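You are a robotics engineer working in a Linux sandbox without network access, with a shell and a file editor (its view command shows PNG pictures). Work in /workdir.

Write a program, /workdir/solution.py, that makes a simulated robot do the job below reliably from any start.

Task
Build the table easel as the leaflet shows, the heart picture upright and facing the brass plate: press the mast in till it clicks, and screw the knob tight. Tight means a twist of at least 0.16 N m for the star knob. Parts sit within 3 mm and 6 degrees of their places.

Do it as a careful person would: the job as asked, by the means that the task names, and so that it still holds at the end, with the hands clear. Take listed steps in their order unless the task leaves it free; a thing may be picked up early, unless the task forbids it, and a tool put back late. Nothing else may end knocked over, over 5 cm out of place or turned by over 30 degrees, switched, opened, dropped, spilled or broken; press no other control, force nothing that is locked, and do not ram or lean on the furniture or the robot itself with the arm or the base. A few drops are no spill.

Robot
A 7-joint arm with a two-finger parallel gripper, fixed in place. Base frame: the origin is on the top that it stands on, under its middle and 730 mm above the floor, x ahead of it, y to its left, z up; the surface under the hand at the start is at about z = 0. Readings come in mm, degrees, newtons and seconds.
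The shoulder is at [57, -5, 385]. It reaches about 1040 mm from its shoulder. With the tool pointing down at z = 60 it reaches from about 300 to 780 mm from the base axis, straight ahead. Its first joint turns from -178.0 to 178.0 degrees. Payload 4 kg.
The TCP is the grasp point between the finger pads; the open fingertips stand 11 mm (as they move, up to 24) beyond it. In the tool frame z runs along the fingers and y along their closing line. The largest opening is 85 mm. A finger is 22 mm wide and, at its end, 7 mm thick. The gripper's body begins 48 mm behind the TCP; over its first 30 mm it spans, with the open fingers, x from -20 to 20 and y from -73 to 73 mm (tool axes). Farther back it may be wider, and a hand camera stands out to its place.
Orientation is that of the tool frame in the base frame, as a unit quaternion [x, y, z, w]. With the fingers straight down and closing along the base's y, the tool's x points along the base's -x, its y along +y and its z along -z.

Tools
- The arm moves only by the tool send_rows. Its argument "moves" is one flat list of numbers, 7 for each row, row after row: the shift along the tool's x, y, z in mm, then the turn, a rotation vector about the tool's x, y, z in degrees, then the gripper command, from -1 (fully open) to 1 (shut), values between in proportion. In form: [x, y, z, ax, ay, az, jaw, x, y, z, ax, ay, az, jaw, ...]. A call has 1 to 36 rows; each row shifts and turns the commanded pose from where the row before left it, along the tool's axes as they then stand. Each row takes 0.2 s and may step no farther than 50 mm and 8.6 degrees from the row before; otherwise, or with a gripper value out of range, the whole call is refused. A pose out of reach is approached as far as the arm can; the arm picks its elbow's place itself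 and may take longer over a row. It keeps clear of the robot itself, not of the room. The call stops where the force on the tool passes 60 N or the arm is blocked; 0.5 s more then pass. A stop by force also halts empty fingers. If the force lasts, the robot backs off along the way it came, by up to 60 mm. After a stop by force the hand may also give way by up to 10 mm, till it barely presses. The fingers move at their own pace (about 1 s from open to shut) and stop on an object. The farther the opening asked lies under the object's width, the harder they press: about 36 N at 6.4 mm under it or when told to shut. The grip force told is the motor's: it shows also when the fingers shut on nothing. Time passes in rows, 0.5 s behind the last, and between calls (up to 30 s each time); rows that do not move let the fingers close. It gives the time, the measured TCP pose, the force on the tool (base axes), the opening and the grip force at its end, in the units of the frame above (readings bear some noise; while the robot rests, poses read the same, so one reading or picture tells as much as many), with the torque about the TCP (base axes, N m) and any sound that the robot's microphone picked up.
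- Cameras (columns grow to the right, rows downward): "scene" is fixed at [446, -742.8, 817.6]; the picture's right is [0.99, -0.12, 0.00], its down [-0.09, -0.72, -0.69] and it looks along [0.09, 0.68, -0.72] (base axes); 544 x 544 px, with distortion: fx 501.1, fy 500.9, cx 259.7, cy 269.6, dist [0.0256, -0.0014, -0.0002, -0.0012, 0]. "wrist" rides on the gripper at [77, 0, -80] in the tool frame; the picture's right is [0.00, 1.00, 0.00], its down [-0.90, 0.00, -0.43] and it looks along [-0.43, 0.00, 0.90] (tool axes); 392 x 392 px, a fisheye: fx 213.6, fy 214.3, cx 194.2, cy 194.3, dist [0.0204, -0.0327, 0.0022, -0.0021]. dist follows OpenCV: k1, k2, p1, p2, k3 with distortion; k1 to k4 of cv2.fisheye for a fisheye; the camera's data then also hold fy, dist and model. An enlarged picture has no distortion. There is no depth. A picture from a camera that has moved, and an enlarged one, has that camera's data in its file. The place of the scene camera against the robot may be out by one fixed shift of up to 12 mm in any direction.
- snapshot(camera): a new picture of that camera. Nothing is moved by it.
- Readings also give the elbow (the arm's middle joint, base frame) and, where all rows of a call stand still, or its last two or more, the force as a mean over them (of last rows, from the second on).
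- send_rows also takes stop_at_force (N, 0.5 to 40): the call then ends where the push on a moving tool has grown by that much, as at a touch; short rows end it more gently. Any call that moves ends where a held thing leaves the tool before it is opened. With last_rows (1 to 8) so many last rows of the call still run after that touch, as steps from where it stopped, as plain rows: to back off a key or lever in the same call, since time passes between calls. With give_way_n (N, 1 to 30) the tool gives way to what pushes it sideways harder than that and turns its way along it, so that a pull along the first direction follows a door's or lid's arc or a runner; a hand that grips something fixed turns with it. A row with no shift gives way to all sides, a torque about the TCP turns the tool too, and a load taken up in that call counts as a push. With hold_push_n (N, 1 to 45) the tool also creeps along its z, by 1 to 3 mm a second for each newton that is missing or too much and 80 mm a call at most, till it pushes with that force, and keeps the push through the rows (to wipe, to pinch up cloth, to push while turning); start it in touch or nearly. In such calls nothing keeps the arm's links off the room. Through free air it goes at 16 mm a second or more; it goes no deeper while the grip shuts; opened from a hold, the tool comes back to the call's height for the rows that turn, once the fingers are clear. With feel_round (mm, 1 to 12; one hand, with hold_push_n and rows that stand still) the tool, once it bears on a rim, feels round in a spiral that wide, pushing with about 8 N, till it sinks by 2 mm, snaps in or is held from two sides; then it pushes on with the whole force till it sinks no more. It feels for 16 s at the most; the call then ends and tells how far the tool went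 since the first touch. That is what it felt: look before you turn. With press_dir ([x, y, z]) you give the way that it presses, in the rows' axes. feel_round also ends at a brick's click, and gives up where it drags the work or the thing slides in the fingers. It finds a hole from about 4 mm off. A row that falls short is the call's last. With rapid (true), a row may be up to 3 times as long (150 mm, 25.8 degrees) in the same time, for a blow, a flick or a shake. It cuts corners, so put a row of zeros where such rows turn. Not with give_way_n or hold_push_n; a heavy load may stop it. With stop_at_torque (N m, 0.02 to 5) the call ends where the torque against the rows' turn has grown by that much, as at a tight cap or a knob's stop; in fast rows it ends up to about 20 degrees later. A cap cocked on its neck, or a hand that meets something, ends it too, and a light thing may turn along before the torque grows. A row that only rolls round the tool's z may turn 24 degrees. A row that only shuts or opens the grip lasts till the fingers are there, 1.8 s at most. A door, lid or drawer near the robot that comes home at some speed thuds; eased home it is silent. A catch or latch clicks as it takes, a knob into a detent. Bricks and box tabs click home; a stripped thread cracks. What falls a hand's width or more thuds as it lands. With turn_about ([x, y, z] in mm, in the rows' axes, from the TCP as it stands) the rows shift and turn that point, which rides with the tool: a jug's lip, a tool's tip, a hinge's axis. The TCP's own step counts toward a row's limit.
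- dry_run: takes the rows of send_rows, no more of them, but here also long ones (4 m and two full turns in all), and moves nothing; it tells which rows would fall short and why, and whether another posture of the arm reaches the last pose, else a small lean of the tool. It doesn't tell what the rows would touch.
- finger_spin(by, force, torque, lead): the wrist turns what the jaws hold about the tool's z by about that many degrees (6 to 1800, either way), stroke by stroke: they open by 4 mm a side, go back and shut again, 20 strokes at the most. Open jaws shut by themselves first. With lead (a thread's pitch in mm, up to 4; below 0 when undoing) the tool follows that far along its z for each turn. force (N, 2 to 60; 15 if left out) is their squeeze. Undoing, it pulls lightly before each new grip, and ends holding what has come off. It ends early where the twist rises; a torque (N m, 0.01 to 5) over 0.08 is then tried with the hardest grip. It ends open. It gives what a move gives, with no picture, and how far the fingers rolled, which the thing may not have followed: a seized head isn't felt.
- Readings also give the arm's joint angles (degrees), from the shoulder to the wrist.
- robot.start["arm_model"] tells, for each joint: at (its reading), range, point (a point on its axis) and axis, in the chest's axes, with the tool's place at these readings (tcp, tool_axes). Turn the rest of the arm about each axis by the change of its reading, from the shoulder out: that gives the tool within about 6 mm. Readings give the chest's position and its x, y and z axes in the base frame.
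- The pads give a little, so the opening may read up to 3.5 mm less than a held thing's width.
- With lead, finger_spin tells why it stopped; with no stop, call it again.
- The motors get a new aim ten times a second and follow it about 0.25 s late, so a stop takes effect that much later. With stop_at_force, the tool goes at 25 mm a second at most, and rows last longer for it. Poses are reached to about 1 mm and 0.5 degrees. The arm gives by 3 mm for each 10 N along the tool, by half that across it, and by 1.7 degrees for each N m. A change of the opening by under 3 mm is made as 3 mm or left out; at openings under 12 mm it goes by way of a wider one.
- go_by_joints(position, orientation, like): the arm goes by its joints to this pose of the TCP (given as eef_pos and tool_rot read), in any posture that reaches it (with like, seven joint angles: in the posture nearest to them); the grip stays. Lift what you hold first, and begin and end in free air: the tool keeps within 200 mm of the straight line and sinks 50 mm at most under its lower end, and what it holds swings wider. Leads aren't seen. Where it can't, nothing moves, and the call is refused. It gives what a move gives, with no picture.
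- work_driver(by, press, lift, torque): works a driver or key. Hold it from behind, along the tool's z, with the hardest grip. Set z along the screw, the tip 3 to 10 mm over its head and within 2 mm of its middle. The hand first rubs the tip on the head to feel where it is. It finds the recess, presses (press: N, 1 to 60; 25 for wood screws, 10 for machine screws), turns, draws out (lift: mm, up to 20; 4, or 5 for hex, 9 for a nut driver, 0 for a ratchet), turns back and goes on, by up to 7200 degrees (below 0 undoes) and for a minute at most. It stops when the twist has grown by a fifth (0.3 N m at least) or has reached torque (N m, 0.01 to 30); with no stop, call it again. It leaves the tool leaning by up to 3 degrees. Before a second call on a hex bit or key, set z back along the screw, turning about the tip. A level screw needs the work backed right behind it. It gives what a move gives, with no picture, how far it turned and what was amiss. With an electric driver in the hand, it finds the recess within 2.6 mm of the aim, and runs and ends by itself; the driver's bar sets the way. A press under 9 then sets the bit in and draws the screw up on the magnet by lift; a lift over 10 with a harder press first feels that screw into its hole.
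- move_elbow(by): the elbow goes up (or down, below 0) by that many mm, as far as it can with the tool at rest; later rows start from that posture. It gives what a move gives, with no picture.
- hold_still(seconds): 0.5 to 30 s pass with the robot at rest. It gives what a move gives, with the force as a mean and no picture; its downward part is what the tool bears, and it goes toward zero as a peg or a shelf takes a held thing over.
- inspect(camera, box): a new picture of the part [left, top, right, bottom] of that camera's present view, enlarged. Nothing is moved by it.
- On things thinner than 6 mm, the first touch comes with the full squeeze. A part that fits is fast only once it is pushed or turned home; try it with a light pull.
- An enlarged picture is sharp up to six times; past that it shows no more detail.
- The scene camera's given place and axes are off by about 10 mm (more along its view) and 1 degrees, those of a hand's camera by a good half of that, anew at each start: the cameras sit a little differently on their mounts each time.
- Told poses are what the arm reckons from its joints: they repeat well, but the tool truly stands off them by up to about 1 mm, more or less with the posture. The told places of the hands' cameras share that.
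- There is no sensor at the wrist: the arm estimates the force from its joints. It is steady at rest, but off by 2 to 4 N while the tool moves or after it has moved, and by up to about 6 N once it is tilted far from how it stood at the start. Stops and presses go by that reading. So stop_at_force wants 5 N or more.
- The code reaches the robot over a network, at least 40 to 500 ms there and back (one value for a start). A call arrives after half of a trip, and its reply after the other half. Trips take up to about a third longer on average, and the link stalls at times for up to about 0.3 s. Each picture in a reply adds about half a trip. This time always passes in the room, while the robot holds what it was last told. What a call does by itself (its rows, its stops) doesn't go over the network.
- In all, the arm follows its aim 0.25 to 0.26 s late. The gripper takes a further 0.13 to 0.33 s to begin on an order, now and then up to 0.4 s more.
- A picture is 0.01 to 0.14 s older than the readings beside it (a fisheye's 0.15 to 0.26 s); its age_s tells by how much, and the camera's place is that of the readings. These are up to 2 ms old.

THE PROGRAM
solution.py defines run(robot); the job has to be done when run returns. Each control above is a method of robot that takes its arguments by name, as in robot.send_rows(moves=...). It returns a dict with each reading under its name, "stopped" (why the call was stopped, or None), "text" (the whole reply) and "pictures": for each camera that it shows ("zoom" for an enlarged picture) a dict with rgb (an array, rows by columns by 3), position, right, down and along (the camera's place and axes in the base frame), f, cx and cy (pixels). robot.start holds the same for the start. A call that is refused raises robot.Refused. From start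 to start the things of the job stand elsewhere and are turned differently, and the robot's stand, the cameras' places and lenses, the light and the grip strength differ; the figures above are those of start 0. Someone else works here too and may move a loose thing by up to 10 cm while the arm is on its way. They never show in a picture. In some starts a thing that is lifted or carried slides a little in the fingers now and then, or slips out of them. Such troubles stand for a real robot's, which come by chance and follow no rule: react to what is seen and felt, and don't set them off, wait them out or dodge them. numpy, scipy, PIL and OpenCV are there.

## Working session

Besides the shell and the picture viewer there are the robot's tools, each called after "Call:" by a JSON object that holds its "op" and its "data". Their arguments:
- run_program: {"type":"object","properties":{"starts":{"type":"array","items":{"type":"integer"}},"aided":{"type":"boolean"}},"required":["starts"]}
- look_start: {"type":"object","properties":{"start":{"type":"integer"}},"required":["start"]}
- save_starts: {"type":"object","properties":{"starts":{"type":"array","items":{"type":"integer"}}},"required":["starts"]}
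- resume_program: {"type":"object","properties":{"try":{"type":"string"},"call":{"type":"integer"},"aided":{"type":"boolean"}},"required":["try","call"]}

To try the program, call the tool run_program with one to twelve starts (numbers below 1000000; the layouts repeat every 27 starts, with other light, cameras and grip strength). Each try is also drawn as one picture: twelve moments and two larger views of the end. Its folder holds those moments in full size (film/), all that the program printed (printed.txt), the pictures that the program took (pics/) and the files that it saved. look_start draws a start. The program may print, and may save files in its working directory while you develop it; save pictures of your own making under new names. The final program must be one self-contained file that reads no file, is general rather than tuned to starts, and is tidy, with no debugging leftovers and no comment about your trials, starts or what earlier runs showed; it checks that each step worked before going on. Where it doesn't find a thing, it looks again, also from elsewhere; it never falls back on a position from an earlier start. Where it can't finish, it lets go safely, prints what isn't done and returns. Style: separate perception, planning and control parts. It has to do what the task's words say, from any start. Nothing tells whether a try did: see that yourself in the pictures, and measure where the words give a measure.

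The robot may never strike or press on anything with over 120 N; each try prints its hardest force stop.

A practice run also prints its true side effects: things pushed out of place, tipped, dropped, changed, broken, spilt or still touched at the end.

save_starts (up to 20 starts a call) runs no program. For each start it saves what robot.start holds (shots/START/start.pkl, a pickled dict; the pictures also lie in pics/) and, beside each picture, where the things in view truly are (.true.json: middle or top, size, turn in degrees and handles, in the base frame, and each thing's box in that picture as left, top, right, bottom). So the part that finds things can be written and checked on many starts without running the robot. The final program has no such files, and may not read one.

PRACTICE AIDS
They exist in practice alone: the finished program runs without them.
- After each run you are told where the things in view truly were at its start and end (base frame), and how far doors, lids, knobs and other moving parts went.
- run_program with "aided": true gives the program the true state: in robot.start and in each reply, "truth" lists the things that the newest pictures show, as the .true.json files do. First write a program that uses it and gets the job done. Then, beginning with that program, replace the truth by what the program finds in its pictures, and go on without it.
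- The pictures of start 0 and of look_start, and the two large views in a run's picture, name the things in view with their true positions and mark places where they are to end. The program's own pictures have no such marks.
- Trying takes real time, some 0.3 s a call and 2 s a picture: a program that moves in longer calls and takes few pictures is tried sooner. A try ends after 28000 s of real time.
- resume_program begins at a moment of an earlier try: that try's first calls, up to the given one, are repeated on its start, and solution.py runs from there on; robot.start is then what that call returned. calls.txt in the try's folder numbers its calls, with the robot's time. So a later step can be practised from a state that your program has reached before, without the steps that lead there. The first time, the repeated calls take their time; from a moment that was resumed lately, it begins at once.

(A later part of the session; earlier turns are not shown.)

```bash
cd /workdir && cat src/c_vision.py
```

```text
# ======================================================================================
# Perception
# ======================================================================================

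def blur(image, sigma):
    return cv2.GaussianBlur(np.float32(image), (0, 0), sigma)


def lookup(image, pixels):
    pixels = np.asarray(pixels, np.float32)
    return cv2.remap(image, pixels[..., 0], pixels[..., 1], cv2.INTER_LINEAR, borderMode=cv2.BORDER_REPLICATE)


class View:
    """An enlarged picture of the wrist camera."""

    def __init__(self, picture, hand, mount):
        self.rgb, self.size, self.hand = picture["rgb"], len(picture["rgb"]), hand
        self.lens = np.array([[picture["f"], 0, picture["cx"]], [0, picture["f"], picture["cy"]], [0, 0, 1]])
        red, green, blue = np.moveaxis(blur(self.rgb, 0.7), 2, 0)
        self.tone = np.dstack([(red + green + blue) / 3, 1.5 * (red - green), 1.5 * (green - blue)])
        self.settle(mount, hand)

    def settle(self, mount, *covers):
        """Sets how the camera sat on the hand, and blanks out the things that cover the view."""
        self.pose, self.fields = self.hand.pose @ mount, {}
        self.open = np.pad(np.ones((self.size - 6, self.size - 6), np.float32), 3)
        self.unexplained = np.ones_like(self.open)
        for thing in covers:
            for box in thing.shape.boxes:
                points = apply(inverse(self.pose) @ thing.pose, skin(box, 25))
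                points = points[points[:, 2] > 15] @ self.lens.T
                if len(points):
                    hull = cv2.convexHull((points[:, :2] / points[:, 2:]).astype(np.int32))
                    cv2.polylines(cv2.fillConvexPoly(self.open, hull, 0), [hull], True, 0, 4)

    def discount(self, things):
        """Lets the edges of known things count for nothing in a search."""
        for thing in things:
            if thing.shape.edges and self.shows(thing.middle, thing.shape.radius):
                others = [other for other in things if other is not thing]
                thing = Thing(thing.shape, fit([self], [thing], others, (2, 2, 0.5, 0.2, 0.2, 1))[0])
                _, pixels, _, scales = traced(self, thing.pose, *along(np.array(thing.shape.edges), 1)[:2], [thing, *others])
                for pixel, scale in zip(pixels.round().astype(int).tolist(), scales):
                    cv2.circle(self.unexplained, pixel, int(2 + 0.8 * scale), 0, -1)
        self.fields = {}

    def project(self, points):
        """The pixels of points, and how many pixels a millimetre spans there."""
        p = apply(inverse(self.pose), points) @ self.lens.T
        depth = np.maximum(p[..., 2], 1)
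        return p[..., :2] / depth[..., None], self.lens[0, 0] / depth

    def shows(self, points, margin=0.0):
        pixels, scale = self.project(points)
        return np.abs(pixels - self.size / 2).max(-1) < self.size / 2 + margin * np.minimum(scale, 5)

    def likeness(self):
        """How much each pixel looks like each material."""
        red, green, blue = np.moveaxis(np.log(blur(self.rgb, 1.2) + 12), 2, 0)
        bright = (red + green + blue) / 3
        colours = np.dstack([red - green, green - blue, bright - np.percentile(bright, 85)])
        likeness = np.zeros((len(MATERIALS), self.size, self.size), np.float16)
        for k, (low, high) in enumerate(np.float32(list(MATERIALS.values())).swapaxes(1, 2)):
            inside = np.minimum(colours - low, high - colours) / np.float32([0.08, 0.1, 0.4])
            likeness[k] = np.clip(1 + inside, 0, 1).prod(-1)
        likeness[list(MATERIALS).index("yellow"), blur(self.rgb, 2).min(2) > GLARE] = 1
        return likeness

    def field(self, scale):
        """The way that edges run (as a doubled angle) within about so many pixels, and whether a pixel counts."""
        level = int(np.clip(round(2 * np.log2(scale)), 0, 10))
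        if level not in self.fields:
            scale = 2 ** (level / 2)
            tone = blur(self.tone, 0.2 + scale / 8)
            dy, dx = np.gradient(tone, axis=(0, 1)) / (tone[..., :1] + 30)
            xx, yy, xy = (dx * dx).sum(2), (dy * dy).sum(2), (dx * dy).sum(2)
            way = np.dstack([yy - xx, -2 * xy]) * (self.open * self.unexplained / (xx + yy + FAINT ** 2))[..., None]
            way = (blur(way, scale) - 0.7 * blur(way, 3 * scale)) * (1 + 0.8 * scale)
            way /= np.sqrt(0.5 + (way ** 2).sum(2, keepdims=True))
            self.fields = dict(list(self.fields.items())[-1:])
            self.fields[level] = np.float32(np.dstack([way, self.open]))
        return self.fields[level]

    def rate(self, shape, poses, slack, shown=True):
        """For a stack of poses: the evidence of edges within the slack and of colours; the share and the amount in sight."""
        points, directions, spots, materials = shape.marks
        n, local = len(points), inverse(self.pose) @ poses
        eye = unit(inverse(local)[:, :3, 3] - shape.focus)
        facing = shape.sight[(np.degrees(np.arcsin(eye[:, 2])) / 10.01 + 9).astype(int), (azimuth(eye) / 10.01 + 18).astype(int)]
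        m = (self.lens @ local[:, :3]).astype(np.float32).swapaxes(0, 1).reshape(-1, 4)
        u, v, depth = (m[:, :3] @ np.float32(np.vstack([points, spots]).T) + m[:, 3:]).reshape(3, len(poses), -1)
        depth = np.maximum(depth, 1)
        u, v = u / depth, v / depth
        du, dv, dz = (m[:, :3] @ np.float32(directions.T)).reshape(3, len(poses), -1)
        du, dv = du - u[:, :n] * dz, dv - v[:, :n] * dz
        length = np.sqrt(du * du + dv * dv) + 1e-3
        field = cv2.remap(self.field(slack * self.lens[0, 0] / depth[:, 0].mean()), u, v, cv2.INTER_LINEAR)
        counted = facing * shown * field[..., 2]
        edge = (counted[:, :n] * (field[:, :n, 0] * (du * du - dv * dv) + field[:, :n, 1] * 2 * du * dv) / length).sum(1)
        whole = (facing[:, :n] * length).sum(1) + 1
        share = (counted[:, :n] * length).sum(1) / whole
        rows, columns = (np.clip(w[:, n:], 0, self.size - 1).astype(int) for w in (v, u))
        colour = (self.likeness[materials, rows, columns] * counted[:, n:]).sum(1) / (counted[:, n:].sum(1) + 0.5)
        return np.array([edge / whole, colour * share, share, whole * share / self.lens[0, 0]])


FAINT, GLARE = 0.03, 215


def hidden(view, things, points):
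    return np.any([thing.hides(view.pose[:3, 3], points) for thing in things], 0)


def traced(view, at, points, directions, things):
    """Which points on a shape's edges show past the things; and their pixels, tangents and pixels per millimetre."""
    pixels, scale = view.project(apply(at, points))
    tangents = view.project(apply(at, points + directions))[0] - pixels
    keep = (lookup(view.open, pixels[None])[0] > 0.9) & (np.linalg.norm(tangents, axis=1) > 0.2 * scale)
    keep &= ~hidden(view, things, apply(at, points))
    return keep, pixels[keep], tangents[keep], scale[keep]


def tones_across(view, pixels, normals, offsets):
    """The tones at offsets along the normals, each as a mean along the edge."""
    grid = pixels[:, None, None] + offsets[:, None, None] * normals[:, None, None]
    grid = grid + np.arange(-4, 5)[:, None] * (normals @ [[0, 1], [-1, 0]])[:, None, None]
    return lookup(view.tone, grid.reshape(len(pixels), -1, 2)).reshape(len(pixels), len(offsets), -1, 3).mean(2)


def proof(view, thing, others):
    """By how many millimetres a thing's edges that show boldly outweigh those that don't."""
    _, pixels, tangents, scale = traced(view, thing.pose, *along(np.array(thing.shape.edges), 1)[:2], [thing, *others])
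    if not len(pixels):
        return 0.0
    offsets = np.add.outer(np.array([-1, 1]) * max(1, 0.35 * scale.mean()), np.array([-0.4, 0, 0.4]) * scale.mean())
    tones = tones_across(view, pixels, unit(tangents) @ [[0, 1], [-1, 0]], offsets.ravel())
    bold = np.linalg.norm(tones[:, :3] - tones[:, 3:], axis=2).max(1) / (tones[..., 0].mean(1) + 30) / (2 * FAINT)
    return np.sum((bold ** 3 - 1) / (bold ** 3 + 1) * np.linalg.norm(tangents, axis=1) / scale)


def find_edges(view, pixels, normals, slack):
    """How far along the normals the picture's edges lie from these pixels, and how clear they are."""
    reach = np.ceil(2.5 * slack) + 1
    across = np.arange(-reach, reach + 0.1, 0.5)
    profile = tones_across(view, pixels, normals, across)
    steep = 2 * np.linalg.norm(np.gradient(profile, axis=1), axis=2) / (profile[..., :1].mean(1) + 30)
    peaks = (steep[:, 1:-1] >= steep[:, :-2]) & (steep[:, 1:-1] > steep[:, 2:])
    k = np.argmax(peaks * np.sqrt(steep[:, 1:-1]) * np.exp(-0.5 * (across[1:-1] / slack) ** 2), 1)
    rows = np.arange(len(pixels))
    a, b, c = (steep[rows, k + j] for j in range(3))
    offsets = across[k + 1] + 0.25 * np.clip((a - c) / np.minimum(a - 2 * b + c, -1e-9), -1, 1)
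    return offsets, np.minimum(b / FAINT, 1) * peaks[rows, k]


def fit(views, things, others, spread, start=None, axes=np.eye(3)):
    """Lays the edges of things that move as one onto those in the views.

    The first thing is believed to be at its pose within the spread (along the axes, and about them at its middle).
    Returns its best pose and how firmly the views hold that (as an inverse covariance).
    """
    believed = pose(axes, things[0].middle)
    members = [(thing.shape, inverse(believed) @ thing.pose) for thing in things]
    now = believed if start is None else start @ inverse(members[0][1])
    edges = np.vstack([apply(at, np.array(shape.edges)) for shape, at in members])
    prior, firmness = np.diag(1 / np.square(spread)), np.zeros((6, 6))
    for slack in (3, 2, 1.5, 1.2, 1):
        slopes, misses, weights = [np.zeros((0, 6))], [[]], [[]]
        for view in views:
            points, directions, owners = along(edges, 8 / view.project(now[:3, 3])[1].clip(0.2, 8))
            covers = others + [Thing(shape, now @ at) for shape, at in members]
            keep, pixels, tangents, scale = traced(view, now, points, directions, covers)
            if keep.any():
                points, normals = points[keep], unit(tangents) @ [[0, 1], [-1, 0]]
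                moves = [view.project(apply(now, points + 0.01 * axis))[0] - pixels for axis in (X, Y, Z)]
                pull = 100 * np.einsum("kij,ij->ik", moves, normals)
                offsets, clear = find_edges(view, pixels, normals, slack)
                slopes.append(np.c_[pull, np.radians(np.cross(points, pull))])
                misses.append(offsets)
                shared = np.bincount(owners[keep])[owners[keep]] * (0.05 + (0.12 * scale) ** 2)
                weights.append(clear ** 2 / (slack ** 2 + shared))
        slopes, misses, weights = np.vstack(slopes), np.concatenate(misses), np.concatenate(weights)
        step, drift = np.zeros(6), to_vector(inverse(believed) @ now)
        for _ in range(4):
            weighted = slopes.T * weights / (1 + ((misses - slopes @ step) / (0.6 * slack)) ** 2)
            firmness = weighted @ slopes
            step = np.linalg.solve(firmness + prior, weighted @ misses - prior @ drift)
        now = now @ from_vector(step)
    return now @ members[0][1], firmness


def evidence(views, shape, poses, slack, others=()):
    """How well the views show the shape at each of a stack of poses (from about 0 to 1), and on how much edge.

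    What the others hide is reckoned for the first pose.
    """
    rates, middles = np.zeros((len(views), 4, len(poses)), np.float32), apply(poses, shape.middle)
    for view, rate in zip(views, rates):
        shown = ~hidden(view, others, apply(poses[0], np.vstack(shape.marks[::2])))
        near = np.flatnonzero(view.shows(middles, 0.8 * shape.radius))
        near = near[np.argsort(view.project(middles[near])[1])]
        for k in range(0, len(near), 1500):
            rate[:, near[k:k + 1500]] = view.rate(shape, poses[near[k:k + 1500]], slack, shown)
    edge, colour, share, _ = rates.sum(0, float)
    edge, colour = edge / np.hypot(share, 0.6), colour / (share + 0.01)
    return edge * np.minimum(0.3 + 0.7 * colour, 2 * colour), rates[:, 3].max(0)


def score(*arguments):
    return evidence(*arguments)[0]


def weighed(merits, amounts):
    """Scores of rival poses, in which of two that fit alike the one that accounts for more edge is better."""
    return merits * (amounts / (amounts.max() + 1e-9)) ** 0.4


def distinct(shape, poses, scores, apart, count):
    """The indices of the best poses that differ by more than a distance."""
    order = np.argsort(-scores)[:3000]
    corners, chosen = apply(poses[order], shape.corners[[0, 3, 5]]), []
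    while len(order) and len(chosen) < count:
        chosen.append(order[0])
        keep = np.linalg.norm(corners - corners[0], axis=2).max(1) > apart
        order, corners = order[keep], corners[keep]
    return chosen


def climb(views, shape, seeds, spread, slack, others=(), axes=np.eye(3), doubt=lambda poses: 0):
    """Improves poses by random steps that shrink from the spread on."""
    random = np.random.default_rng(0)
    finest = 1.2 / max(view.project(apply(seeds[0], shape.middle))[1].clip(0.2, 8) for view in views)
    size = 1.0
    while True:
        steps = random.normal(size=(max(40, 500 // len(seeds)), 6)) * spread * size
        steps[0] = 0
        pivots = pose(axes, apply(seeds, shape.middle))[:, None]
        tries = pivots @ from_vector(steps) @ inverse(pivots) @ seeds[:, None]
        every = tries.reshape(-1, 4, 4)
        scores = (score(views, shape, every, max(slack * size, finest), others) - doubt(every)).reshape(len(seeds), -1)
        seeds, scores = tries[np.arange(len(seeds)), scores.argmax(1)], scores.max(1)
        seeds = seeds[distinct(shape, seeds, scores, slack, max(4, int(0.7 * len(seeds))))]
        size *= 0.75
        if slack * size < 0.6 * finest:
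            return seeds


def resting(shape, rest):
    """The pose of a shape that lies in this way with its middle over the origin."""
    return shift(*-apply(rest, shape.middle)[:2], -apply(rest, shape.points)[:, 2].min()) @ rest


def draped(shape, at, ground):
    """The pose tilted and raised so that it follows the ground under its lower corners."""
    corners = apply(at, shape.corners)
    low = corners[np.argsort(corners[:, 2])[:4]]
    pivot, heights = low.mean(0), np.broadcast_to(np.atleast_2d(ground(low))[0], 4)
    along_x, along_y, z = np.linalg.lstsq(np.c_[np.radians(low - pivot)[:, :2], np.ones(4)], heights, rcond=None)[0]
    return from_vector([*pivot[:2], z, along_y, -along_x, 0]) @ shift(*-pivot) @ at


def alike(shape, at):
    """The poses at which a shape looks as it does at this one."""
    return at @ turn(Z, np.arange(shape.turns) * 360 / shape.turns)


def nearest_rest(thing):
    return min(RESTS[thing.shape], key=lambda rest: angle(rest[2, :3], thing.pose[2, :3]))


def lay_out(views, shape, rest, sites, step):
    """Poses of a shape at rest on the sites, at all turns; sites that show none of its colours are left out."""
    rest = resting(shape, rest)
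    middles, likely = sites + apply(rest, shape.middle), np.zeros(len(sites), bool)
    for view in views:
        pixels, scale = view.project(middles)
        near = view.shows(middles, shape.radius / 2)
        if near.any():
            tint = view.likeness[np.unique(shape.marks[3])].max(0) * view.open
            tint = blur(tint, min(30, shape.radius * np.median(scale[near]) / 5))
            likely[near] |= tint[tuple(pixels[near].astype(int).clip(0, view.size - 1).T[::-1])] > 0.15
    span = 360 / shape.turns if angle(rest[:3, 2], Z) < 1 else 360
    across = np.linalg.norm(np.ptp(apply(rest, shape.corners), axis=0)[:2])
    count = int(np.ceil(np.radians(span) * across / 2.4 / step))
    turns = np.float32(turn(Z, np.arange(count) * span / count) @ rest)
    return (np.float32(pose(position=sites[likely]))[:, None] @ turns).reshape(-1, 4, 4)


def clashes(part, others):
    """Whether a part reaches deep into another thing; the racks have holes for it."""
    points = apply(part.pose, part.shape.points)
    return part.shape in STEPS and any(thing.distance(points) < (-3 if thing.shape is MAT else -9)
                                       for thing in others if thing.shape not in RACKS.values())


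def search(views, shape, rests, ground, centre, radius, hints=(), others=(), doubt=lambda poses: 0, tilt=None):
    """The best score and pose of a shape within the radius: at one of the rests or, if clearly so, off it by some tilt."""
    tilt = (0 if shape is KNOB else 5 if shape in STEPS else 0.7) if tilt is None else tilt
    step = 3 if shape is KNOB and radius < 100 else 3 + 0.12 * np.prod(shape.high - shape.low) ** (1 / 3)
    ticks = np.arange(-radius, radius + 1, step)
    sites = np.stack(np.meshgrid(centre[0] + ticks, centre[1] + ticks, 0.0), -1).reshape(-1, 3)
    sites = sites[np.linalg.norm((sites - centre)[:, :2], axis=1) <= radius]
    sites = np.unique(np.vstack([sites + np.outer(heights, Z) for heights in np.atleast_2d(ground(sites))]), axis=0)
    flat, merits = np.zeros((0, 4, 4)), np.zeros(0)
    for rest in rests:
        laid = lay_out(views, shape, rest, sites, step)
        for some in np.array_split(laid, len(laid) // 100000 + 1) if len(laid) else ():
            flat, merits = np.r_[flat, some], np.r_[merits, score(views, shape, some, 0.6 * step) - doubt(some)]
            best = np.argsort(-merits)[:3000]
            flat, merits = flat[best], merits[best]
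    if not len(flat):
        return 0.0, None
    flat = flat[distinct(shape, flat, merits, 2 * step, 40)]
    loose = [*hints, *flat, *(draped(shape, at, ground) for at in flat[:12] if tilt == 5)]
    found, swing = [], np.degrees(step / shape.radius) / 2
    for seeds, sag, lean in [(flat, 0, 0)] * (tilt <= 5) + [(np.array(loose), 2, tilt)] * (tilt > 0):
        spread = np.array([step / 2, step / 2, sag, lean, lean, swing])
        for at in climb(views, shape, seeds, spread, 0.6 * step, doubt=doubt):
            at = fit(views, [Thing(shape, at)], list(others), (5, 5, 0.6 + sag, 0.15 + lean, 0.15 + lean, 3))[0]
            found.append((at, np.sum(doubt(at[None])) + 0.04 * (lean > 0) + 0.08 * clashes(Thing(shape, at), others)))
    return best_of(views, shape, *zip(*found), 0.5, others)


def leanings(shape):
    """All the ways that a part may lean, about 20 degrees apart."""
    ups = [turn(Z, a)[:3, :3] @ turn(Y, e)[:3, 2] for e in range(0, 181, 18)
           for a in np.arange(0, 360 / shape.turns, 90 / max(0.25, np.ceil(4 * np.sin(np.radians(e)) - 1e-6)))]
    return [inverse(frame(up, up + (0.3, 1, 0.1))) for up in ups]


def search_fallen(views, shape, ground, centre, radius, hints=(), others=(), doubt=lambda poses: 0):
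    """The best score and pose of a part that lies in any way or leans on something."""
    merit, at = search(views, shape, RESTS[shape], ground, centre, radius, hints, others, doubt)
    if merit > 0.42:
        return merit, at
    hints = [*hints] + [at] * (at is not None)
    rival = search(views, shape, leanings(shape), ground, centre, radius, hints, others, doubt, 8)
    return max((merit, at), rival, key=lambda found: found[0])


def best_of(views, shape, poses, doubts, slack, others):
    """The score and pose of the best of some fits."""
    merits, amounts = np.hstack([evidence(views, shape, at[None], slack, others) for at in poses])
    best = np.argmax(weighed(merits, amounts) - doubts)
    return merits[best] - doubts[best], poses[best]


def stud_proof(view, mast, others):
    """Above 0 if the mast's stud shows more golden than its wood, below 0 if it should and doesn't; else 0."""
    stud, wood = (apply(mast.pose, skin(box, spacing, True)) for box, spacing in zip(MAST.boxes[[2, 0]], (1.5, 6)))
    shown = [points[view.shows(points) & ~hidden(view, [mast, view.hand, *others], points)] for points in (stud, wood)]
    if not all(map(len, shown)):
        return 0.0
    golden = np.float32(np.log(blur(view.rgb, 1.2) + 12) @ (-1, 2, -1))
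    on_stud, on_wood = (lookup(golden, view.project(points)[0][None]) for points in shown)
    return 4000 * len(shown[0]) / len(stud) * np.clip(np.percentile(on_stud, 80) - np.median(on_wood) - 0.1, -0.1, 0.1)


def which_way(view, thing, others, favour):
    """The pose of a part, of those that fill the same space, that the view proves best; the given one has a favour."""
    shape = thing.shape
    rivals = [Thing(shape, fit([view], [Thing(shape, at)], others, (1, 1, 0.6, 0.5, 0.5, 1))[0]) for at in thing.pose @ LIKES[shape]]
    merits = [proof(view, rival, others) + (stud_proof(view, rival, others) if shape is MAST else 0) for rival in rivals]
    return rivals[np.argmax(merits + favour * np.eye(len(rivals))[0])].pose


def turned_from(shape, last):
    """A doubt against poses that are turned over from the last one known."""
    return lambda poses: 0.12 * ((gap(last, poses)[1] if shape.turns == 1 else angle(last[:3, 2], poses[:, :3, 2])) > 70)


def find_held(view, cargo, others=()):
    """The best score and pose of a part between the pads; it may have slid along them or swung about their axis."""
    shape, hand, axes = cargo.shape, view.hand, view.hand.pose[:3, :3]
    fingers = [Thing(Shape("pads", hand.shape.boxes[[0, 1, 4, 5]]), hand.pose), *others]
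    pads, spin = hand.pose @ shift(z=hand.shape.high[2] - 8), 10 * (shape is KNOB)
    slides = [(x, 0, z, 0, swing, 0) for x in range(-12, 13, 3) for z in range(-9, 16, 3) for swing in range(-45, 46, 3)]
    seeds = pads @ from_vector([np.zeros(6), *slides]) @ inverse(pads) @ cargo.pose
    if shape in (LEDGE, PICTURE, HOLDER):
        level = unit(np.cross(axes[:, 1], Z))
        seeds = np.r_[seeds, pose(position=np.arange(-1.6, 1.6, 0.03)[:, None] * shape.radius * level) @ cargo.pose]

    def doubt(poses):
        spine = shape.corners * ((0, 0, 1) if spin else 1)
        moved = np.linalg.norm(apply(poses, spine) - apply(cargo.pose, spine), axis=2).mean(1)
        return 0.025 * np.sqrt(moved.clip(0, 16)) + 0.0008 * spin * angle(poses[:, :3, 2], cargo.pose[:3, 2]).clip(0, 12)

    seeds = seeds[distinct(shape, seeds, weighed(*evidence([view], shape, seeds, 2, fingers)) - doubt(seeds), 4, 12)]
    seeds = climb([view], shape, np.array([cargo.pose, *seeds]), np.array((1.5, 0, 1.5, 0, 1.5, spin)), 2, fingers, axes)
    seeds = [*seeds, *(shift(z=-sag) @ cargo.pose for sag in (0, 1.5, 3, 4.5, 6))]
    seeds += [pads @ turn(Y, swing) @ inverse(pads) @ cargo.pose for swing in (-9, -6, -3, 3, 6, 9)]
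    spread = (1.5, 0.4, 1.5, 0.06, 0.6 if spin else 1.5, 0.06 + spin)
    found = np.array([fit([view], [Thing(shape, at)], fingers, spread, axes=axes)[0] for at in seeds])
    return best_of([view], shape, found, doubt(found), 0.3, fingers)


def true_mount(told, sightings, foot):
    """How the camera truly sits on the hand, from views of the foot; also the foot's pose and the worst misfit."""
    def misfits(x):
        mount, where = told @ from_vector(x[:6]), foot.pose @ from_vector(x[6:])
        out = [x[:6] / (6, 6, 8, 0.7, 0.7, 0.7), where[2, 3:], np.degrees(where[:2, 2]) / 0.1]
        for view, seen, firmness in sightings:
            seen = Thing(FOOT, view.hand.pose @ mount @ inverse(view.pose) @ seen)
            off = np.r_[apply(where, FOOT.middle) - seen.middle, to_vector(where @ inverse(seen.pose))[3:]]
            doubt = np.linalg.inv(firmness + 1e-3 * np.eye(6)) + np.diag(np.square([0.4, 0.4, 0.4, 0.1, 0.1, 0.1]))
            out.append(np.linalg.solve(np.linalg.cholesky(doubt), off))
        return np.concatenate(out)

    best = least_squares(misfits, np.zeros(12))
    return told @ from_vector(best.x[:6]), foot.pose @ from_vector(best.x[6:]), np.abs(best.fun).max()
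```

```bash
cd /workdir && cat src/d_arm.py src/e_scene.py
```

```text
# ======================================================================================
# Planning
# ======================================================================================

class Arm:
    """Forward and inverse kinematics, from the model that the robot gives of itself."""

    def __init__(self, start):
        model, chest = start["arm_model"], np.array(start["chest position"])
        self.points, self.axes = np.array(model["point"]) + chest, unit(model["axis"])
        self.tool = pose(Rotation.from_matrix(np.array(model["tool_axes"]).T).as_matrix(), model["tcp"] + chest)
        self.limits = np.array(model["range"])
        points, axes, self.tool = (v[0] for v in self.chain(-np.array([model["at"]])))
        self.points, self.axes = points, axes
        self.upper, self.fore = np.diff(points[[1, 3, 5], 2])
        self.wrist = self.tool[2, 3] - points[5, 2]
        self.shoulder = np.array([*points[0, :2], points[1, 2]])

    def chain(self, q):
        """Each joint's point and axis, and the tool's pose, for a stack of postures."""
        t, points, axes = np.tile(np.eye(4), (len(q), 1, 1)), [], []
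        for point, axis, value in zip(self.points, self.axes, q.T):
            points.append(apply(t, point))
            axes.append(t[:, :3, :3] @ axis)
            step = turn(axis, value)
            step[:, :3, 3] = point - step[:, :3, :3] @ point
            t = t @ step
        return np.stack(points, 1), np.stack(axes, 1), t @ self.tool

    def guess(self, tools):
        """Postures with the elbow up, for an arm without sideways offsets."""
        reach = tools[:, :3, 3] - self.wrist * tools[:, :3, 2] - self.shoulder
        cosine = (np.sum(reach ** 2, 1) - self.upper ** 2 - self.fore ** 2) / (2 * self.upper * self.fore)
        elbow = np.arccos(np.clip(cosine, -0.9, 0.99))
        pitch = np.arctan2(np.hypot(reach[:, 0], reach[:, 1]), reach[:, 2])
        pitch -= np.arctan2(self.fore * np.sin(elbow), self.upper + self.fore * np.cos(elbow))
        q = np.zeros((len(tools), 7))
        q[:, 0], q[:, 1], q[:, 3] = azimuth(reach), np.degrees(pitch), np.degrees(elbow)
        m = inverse(turn(Z, q[:, 0]) @ turn(Y, q[:, 1] + q[:, 3])) @ tools @ inverse(self.tool)
        q[:, 4] = -np.degrees(np.arctan2(m[:, 1, 2], m[:, 0, 2]))
        q[:, 5] = np.degrees(np.arccos(np.clip(m[:, 2, 2], -1, 1)))
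        q[:, 6] = -np.degrees(np.arctan2(m[:, 2, 1], -m[:, 2, 0]))
        return q

    def refine(self, q, tools, free, rounds):
        """Turns the free joints of postures toward a stack of tool poses; also gives the degrees to spare (below 0: none)."""
        q = q.copy()
        for _ in range(rounds):
            points, axes, now = self.chain(q)
            error = np.c_[tools[:, :3, 3] - now[:, :3, 3], 5 * to_vector(tools @ inverse(now))[:, 3:]]
            slope = np.concatenate([np.radians(np.cross(axes, now[:, None, :3, 3] - points)), 5 * axes], 2)[:, free]
            step = np.linalg.solve(slope @ slope.swapaxes(1, 2) + 0.01 * np.eye(len(free)), slope @ error[..., None])[..., 0]
            q[:, free] += step / np.maximum(1, np.abs(step).max(1, keepdims=True) / 25)
        q = (q + 180) % 360 - 180
        return q, np.where(np.linalg.norm(error, axis=1) < 1, self.spare(q, points), -99)

    def spare(self, q, points):
        """About how many degrees postures keep from joint limits and from the robot's post."""
        limits = np.minimum(q - self.limits[:, 0], self.limits[:, 1] - q).min(1)
        forearm = np.linspace(points[:, 3, :2], points[:, 5, :2], 6)
        return np.minimum(limits, (np.linalg.norm(forearm - POST, axis=2).min(0) - 148) / 2)

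    def solve(self, tools, swivel):
        """Postures with this swivel of the elbow, and the degrees to spare, also against a straight elbow or wrist."""
        q = self.guess(tools)
        q[:, 2] = swivel
        q, spare = self.refine(q, tools, [0, 1, 3, 4, 5, 6], 8)
        return q, np.min([spare, q[:, 3] - 14, q[:, 5] - 8], 0)

    def track(self, posture, paths):
        """The postures in which the arm follows paths from a posture, and the least degrees to spare."""
        postures, least = [np.tile(posture, (len(paths), 1))], np.inf
        for tools in paths.swapaxes(0, 1):
            q, spare = self.refine(postures[-1], tools, list(range(7)), 4)
            postures.append(q)
            least = np.minimum(least, np.minimum(spare, q[:, 3] - 6))
        return np.stack(postures[1:], 1), least

    def reach(self, paths):
        """For each path of tool poses: its postures with the best swivel of the elbow, and the degrees to spare."""
        postures, best = np.zeros(paths.shape[:2] + (7,)), np.full(len(paths), -99.0)
        wrists = np.linalg.norm(paths[..., :3, 3] - self.wrist * paths[..., :3, 2] - self.shoulder, axis=-1)
        for swivel in (0, 25, -25, 50, -50):
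            todo = np.flatnonzero((best < 15) & (wrists.max(1) < self.upper + self.fore))
            if len(todo):
                q, spare = self.solve(paths[todo].reshape(-1, 4, 4), swivel)
                q, spare = q.reshape(len(todo), -1, 7), spare.reshape(len(todo), -1).min(1)
                better = (spare > best[todo] + 3) & (np.abs(np.diff(q, axis=1)).max((1, 2), initial=0) < 70)
                postures[todo[better]], best[todo[better]] = q[better], spare[better]
        return postures, best


class Scene:
    """What is known to stand where, and the ways for the arm between it."""

    def __init__(self, arm):
        self.arm = arm
        self.fixed = [PEDESTAL]
        self.parts = {}
        self.seated = []
        self.failed_grips = []
        self.table = 0.0

    def things(self, *without):
        return self.fixed + [thing for shape, thing in self.parts.items() if shape not in without]

    def place(self, shape, at):
        """Notes the pose of a part; the foot takes along all that sits on it."""
        self.parts[shape] = Thing(shape, at)
        if shape is FOOT:
            self.parts.update({rider: Thing(rider, at @ STEPS[rider].seat) for rider in self.seated})

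    def easel(self):
        """The foot and all that sits on it, as one thing."""
        return Thing(easel_shape(*self.seated), self.parts[FOOT].pose)

    def seat(self, shape):
        """Where a part belongs, going by the pose of the part that it goes on."""
        seat, base = STEPS[shape][:2]
        return self.parts[base].pose @ (seat if base is FOOT else inverse(STEPS[base].seat) @ seat)

    def ground(self, points):
        """The height of the table, or of a mat, under the points."""
        heights = np.full(len(points), self.table)
        for mat in (thing for thing in self.fixed if thing.shape is MAT):
            heights[(np.abs(apply(inverse(mat.pose), points))[:, :2] < MAT.high[:2]).all(1)] = self.table + MAT.high[2]
        return heights

    def levels(self, points):
        """Where a fallen part may lie: the heights of the ground or the easel, and of what else stands there."""
        ground = self.ground(points)
        heights = np.array([ground, ground])
        for thing in (t for t in self.things() if t.shape in (FOOT, LEDGE, HOLDER, *RACKS.values()) and t.pose[2, 2] > 0.99):
            local, boxes = apply(inverse(thing.pose), points)[:, None, :2], thing.shape.boxes
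            over = ((local > boxes[:, 0:4:2]) & (local < boxes[:, 1:4:2])).all(2)
            rows = heights[0 if thing.shape in (FOOT, *self.seated) else 1:]
            np.maximum(rows, np.where(over, thing.pose[2, 3] + boxes[:, 5], -np.inf).max(1), out=rows)
        return heights

    def behind_leaflet(self, points):
        local = [apply(inverse(thing.pose), points) for thing in self.fixed if thing.shape is LEAFLET]
        return np.any([(p[:, 2] < 0) & (np.abs(p[:, 0]) < LEAFLET.high[0]) for p in local], 0)

    def room(self, points, *without):
        """How far the points keep from the table and from all things."""
        points = points.reshape(-1, 3)
        return min(points[:, 2].min() - self.table, *(thing.distance(points) for thing in self.things(*without)))

    def inside(self, points):
        """How far the points lie within the part of the table that is known from what stands on it."""
        known = [thing for thing in self.things(*STEPS) if thing.shape in (MAT, FOOT, *RACKS.values())]
        if not known:
            return np.zeros(len(points))
        rims = ConvexHull(np.vstack([thing.corners[:, :2] for thing in known])).equations
        return -(points[:, :2] @ rims[:, :2].T + rims[:, 2]).max(1)

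    def free_sites(self, *without):
        """Some places on the table, well apart, that are roomy and in easy reach; the best first."""
        sites = np.stack(np.meshgrid(np.arange(-300, 900, 25), np.arange(-700, 700, 25), 0.0), -1).reshape(-1, 3)
        sites = sites[self.inside(sites) > 30]
        sites[:, 2] = self.ground(sites)
        around = np.array([40 * way + height * Z for way in (X, -X, Y, -Y) for height in (60, 120)])
        room = np.array([self.room(site + around, *without) for site in sites])
        level = np.array([np.ptp(self.ground(site + around)) < 1 for site in sites])
        awkward = np.abs(np.linalg.norm((sites - self.arm.shoulder)[:, :2], axis=1) - 480) / 5 - room - 30 * level
        chosen = []
        for site in sites[np.argsort(awkward)]:
            if all(np.linalg.norm(site - other) > 45 for other in chosen):
                chosen.append(site)
        return chosen[:8]

    def room_for_arm(self, postures, load):
        """How far the arm keeps from everything on a way; the load is the points that ride with the tool."""
        joints, _, tools = self.arm.chain(postures)
        spare = self.arm.spare(postures, joints)
        if spare.min() < min(-4, spare[0] - 1):
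            return 0.0
        links = np.vstack([joints[:, 3], joints[:, 5], (joints[:, 3] + joints[:, 5]) / 2, apply(tools, (0, 0, -250))])
        bulk = links[:, None] + 50 * unit(np.array(list(itertools.product((-1, 0, 1), repeat=3))))
        return min(self.room(apply(tools, load)), self.room(bulk))

    def room_on_swing(self, a, b, load):
        return self.room_for_arm(np.linspace(a, b, int(np.abs(b - a).max() / 3) + 2), load)

    def exits(self, tool, posture, load):
        """Poses in free air, with their postures, that a straight line joins with this pose; the nearest first."""
        if self.room_for_arm(posture[None], load) > FREE_AIR:
            yield 0, tool, posture
        out = (tool[:3, 3] - self.arm.shoulder) * (1, 1, 0)
        inward = unit(out) * np.clip(470 - np.linalg.norm(out), -200, 200)
        least = min(self.room(apply(tool, load)) - 3, 12)
        steps = list(itertools.product((50, 110, 180, 260), (Z, Z + inward / 250, -tool[:3, 2])))
        paths = np.array([between(tool, shift(*rise * way) @ tool, np.linspace(0, 1, 15)[1:]) for rise, way in steps])
        for (rise, _), path, postures, spare in zip(steps, paths, *self.arm.track(posture, paths)):
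            if spare > 0 and self.room(apply(path, load)) > least and self.room_for_arm(postures[-1:], load) > FREE_AIR:
                yield rise, path[-1], postures[-1]

    def route(self, tool, posture, goal, goal_posture, load):
        """A way to a goal: the pose to rise to, the postures to swing through and the pose to come down from."""
        starts, ends = (list(itertools.islice(self.exits(*end, load), 7)) for end in ((tool, posture), (goal, goal_posture)))
        pairs = sorted(itertools.product(starts, ends), key=lambda pair: pair[0][0] + pair[1][0])
        for arch in (0, 20, 40, 60):
            for (_, top, a), (_, over, b) in pairs:
                stops = [a, (a + b) / 2 - arch * np.eye(7)[1], b] if arch else [a, b]
                if all(self.room_on_swing(p, q, load) > FREE_AIR for p, q in zip(stops, stops[1:])):
                    return top, stops[1:], over
        return None

    def low_ways(self, start, end, long_way):
        """Series of poses for a part's middle from the start to the end; those that stay low and over the table first."""
        ways = []
        for rise, aside, extra in itertools.product((0, 30, 70, 120, 190), ASIDES, (0, 35)):
            up, near = shift(z=rise) @ start, shift(*aside[:2], start[2, 3] + rise - end[2, 3]) @ end
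            top = max(end[2, 3] + extra, near[2, 3]) - end[2, 3]
            corners = [start, up, near, shift(*aside[:2], top) @ end, shift(z=top) @ end, end]
            ways.append(np.concatenate([glide(a, b, long_way and a is up) for a, b in zip(corners, corners[1:])]))
        return sorted(ways, key=lambda way: np.sum(way[:, 2, 3] + 3 * np.maximum(0, 30 - self.inside(way[:, :3, 3]))))

    def low_way(self, tool, posture, path, load, middle):
        """Tool poses that carry a part, whose middle rides with the tool, low over the table to a path; or None."""
        first, last = (self.room(apply(at, load)) - 3 for at in (tool, path[0]))
        onward = np.concatenate([glide(a, b) for a, b in zip(path, path[1:])] + [path[-1:]])

        def free(way):
            growth = 4 * np.maximum(0, np.arange(len(way)) - 3)
            needs = np.minimum(FREE_AIR - 4, np.minimum(first + growth, last + growth[::-1]))
            return all(self.room(apply(at, load)) > need for at, need in zip(way, needs))

        for long_way in (False, True):
            ways = self.low_ways(tool @ shift(*middle), path[0] @ shift(*middle), long_way)
            ways = list(itertools.islice(filter(free, (way @ shift(*-middle) for way in ways)), 20))
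            longest = max(map(len, ways), default=0)
            tracks = np.array([[*way, *[way[-1]] * (longest - len(way)), *onward] for way in ways])
            for way, postures, spare in zip(ways, *self.arm.track(posture, tracks)) if ways else ():
                if spare > 3 and self.room_for_arm(postures[:len(way)], np.array([[0, 0, -150]])) > FREE_AIR:
                    return way
        return None


FREE_AIR = 22
ASIDES = [0 * X] + [130 * heading(a) for a in range(0, 360, 45)]
```

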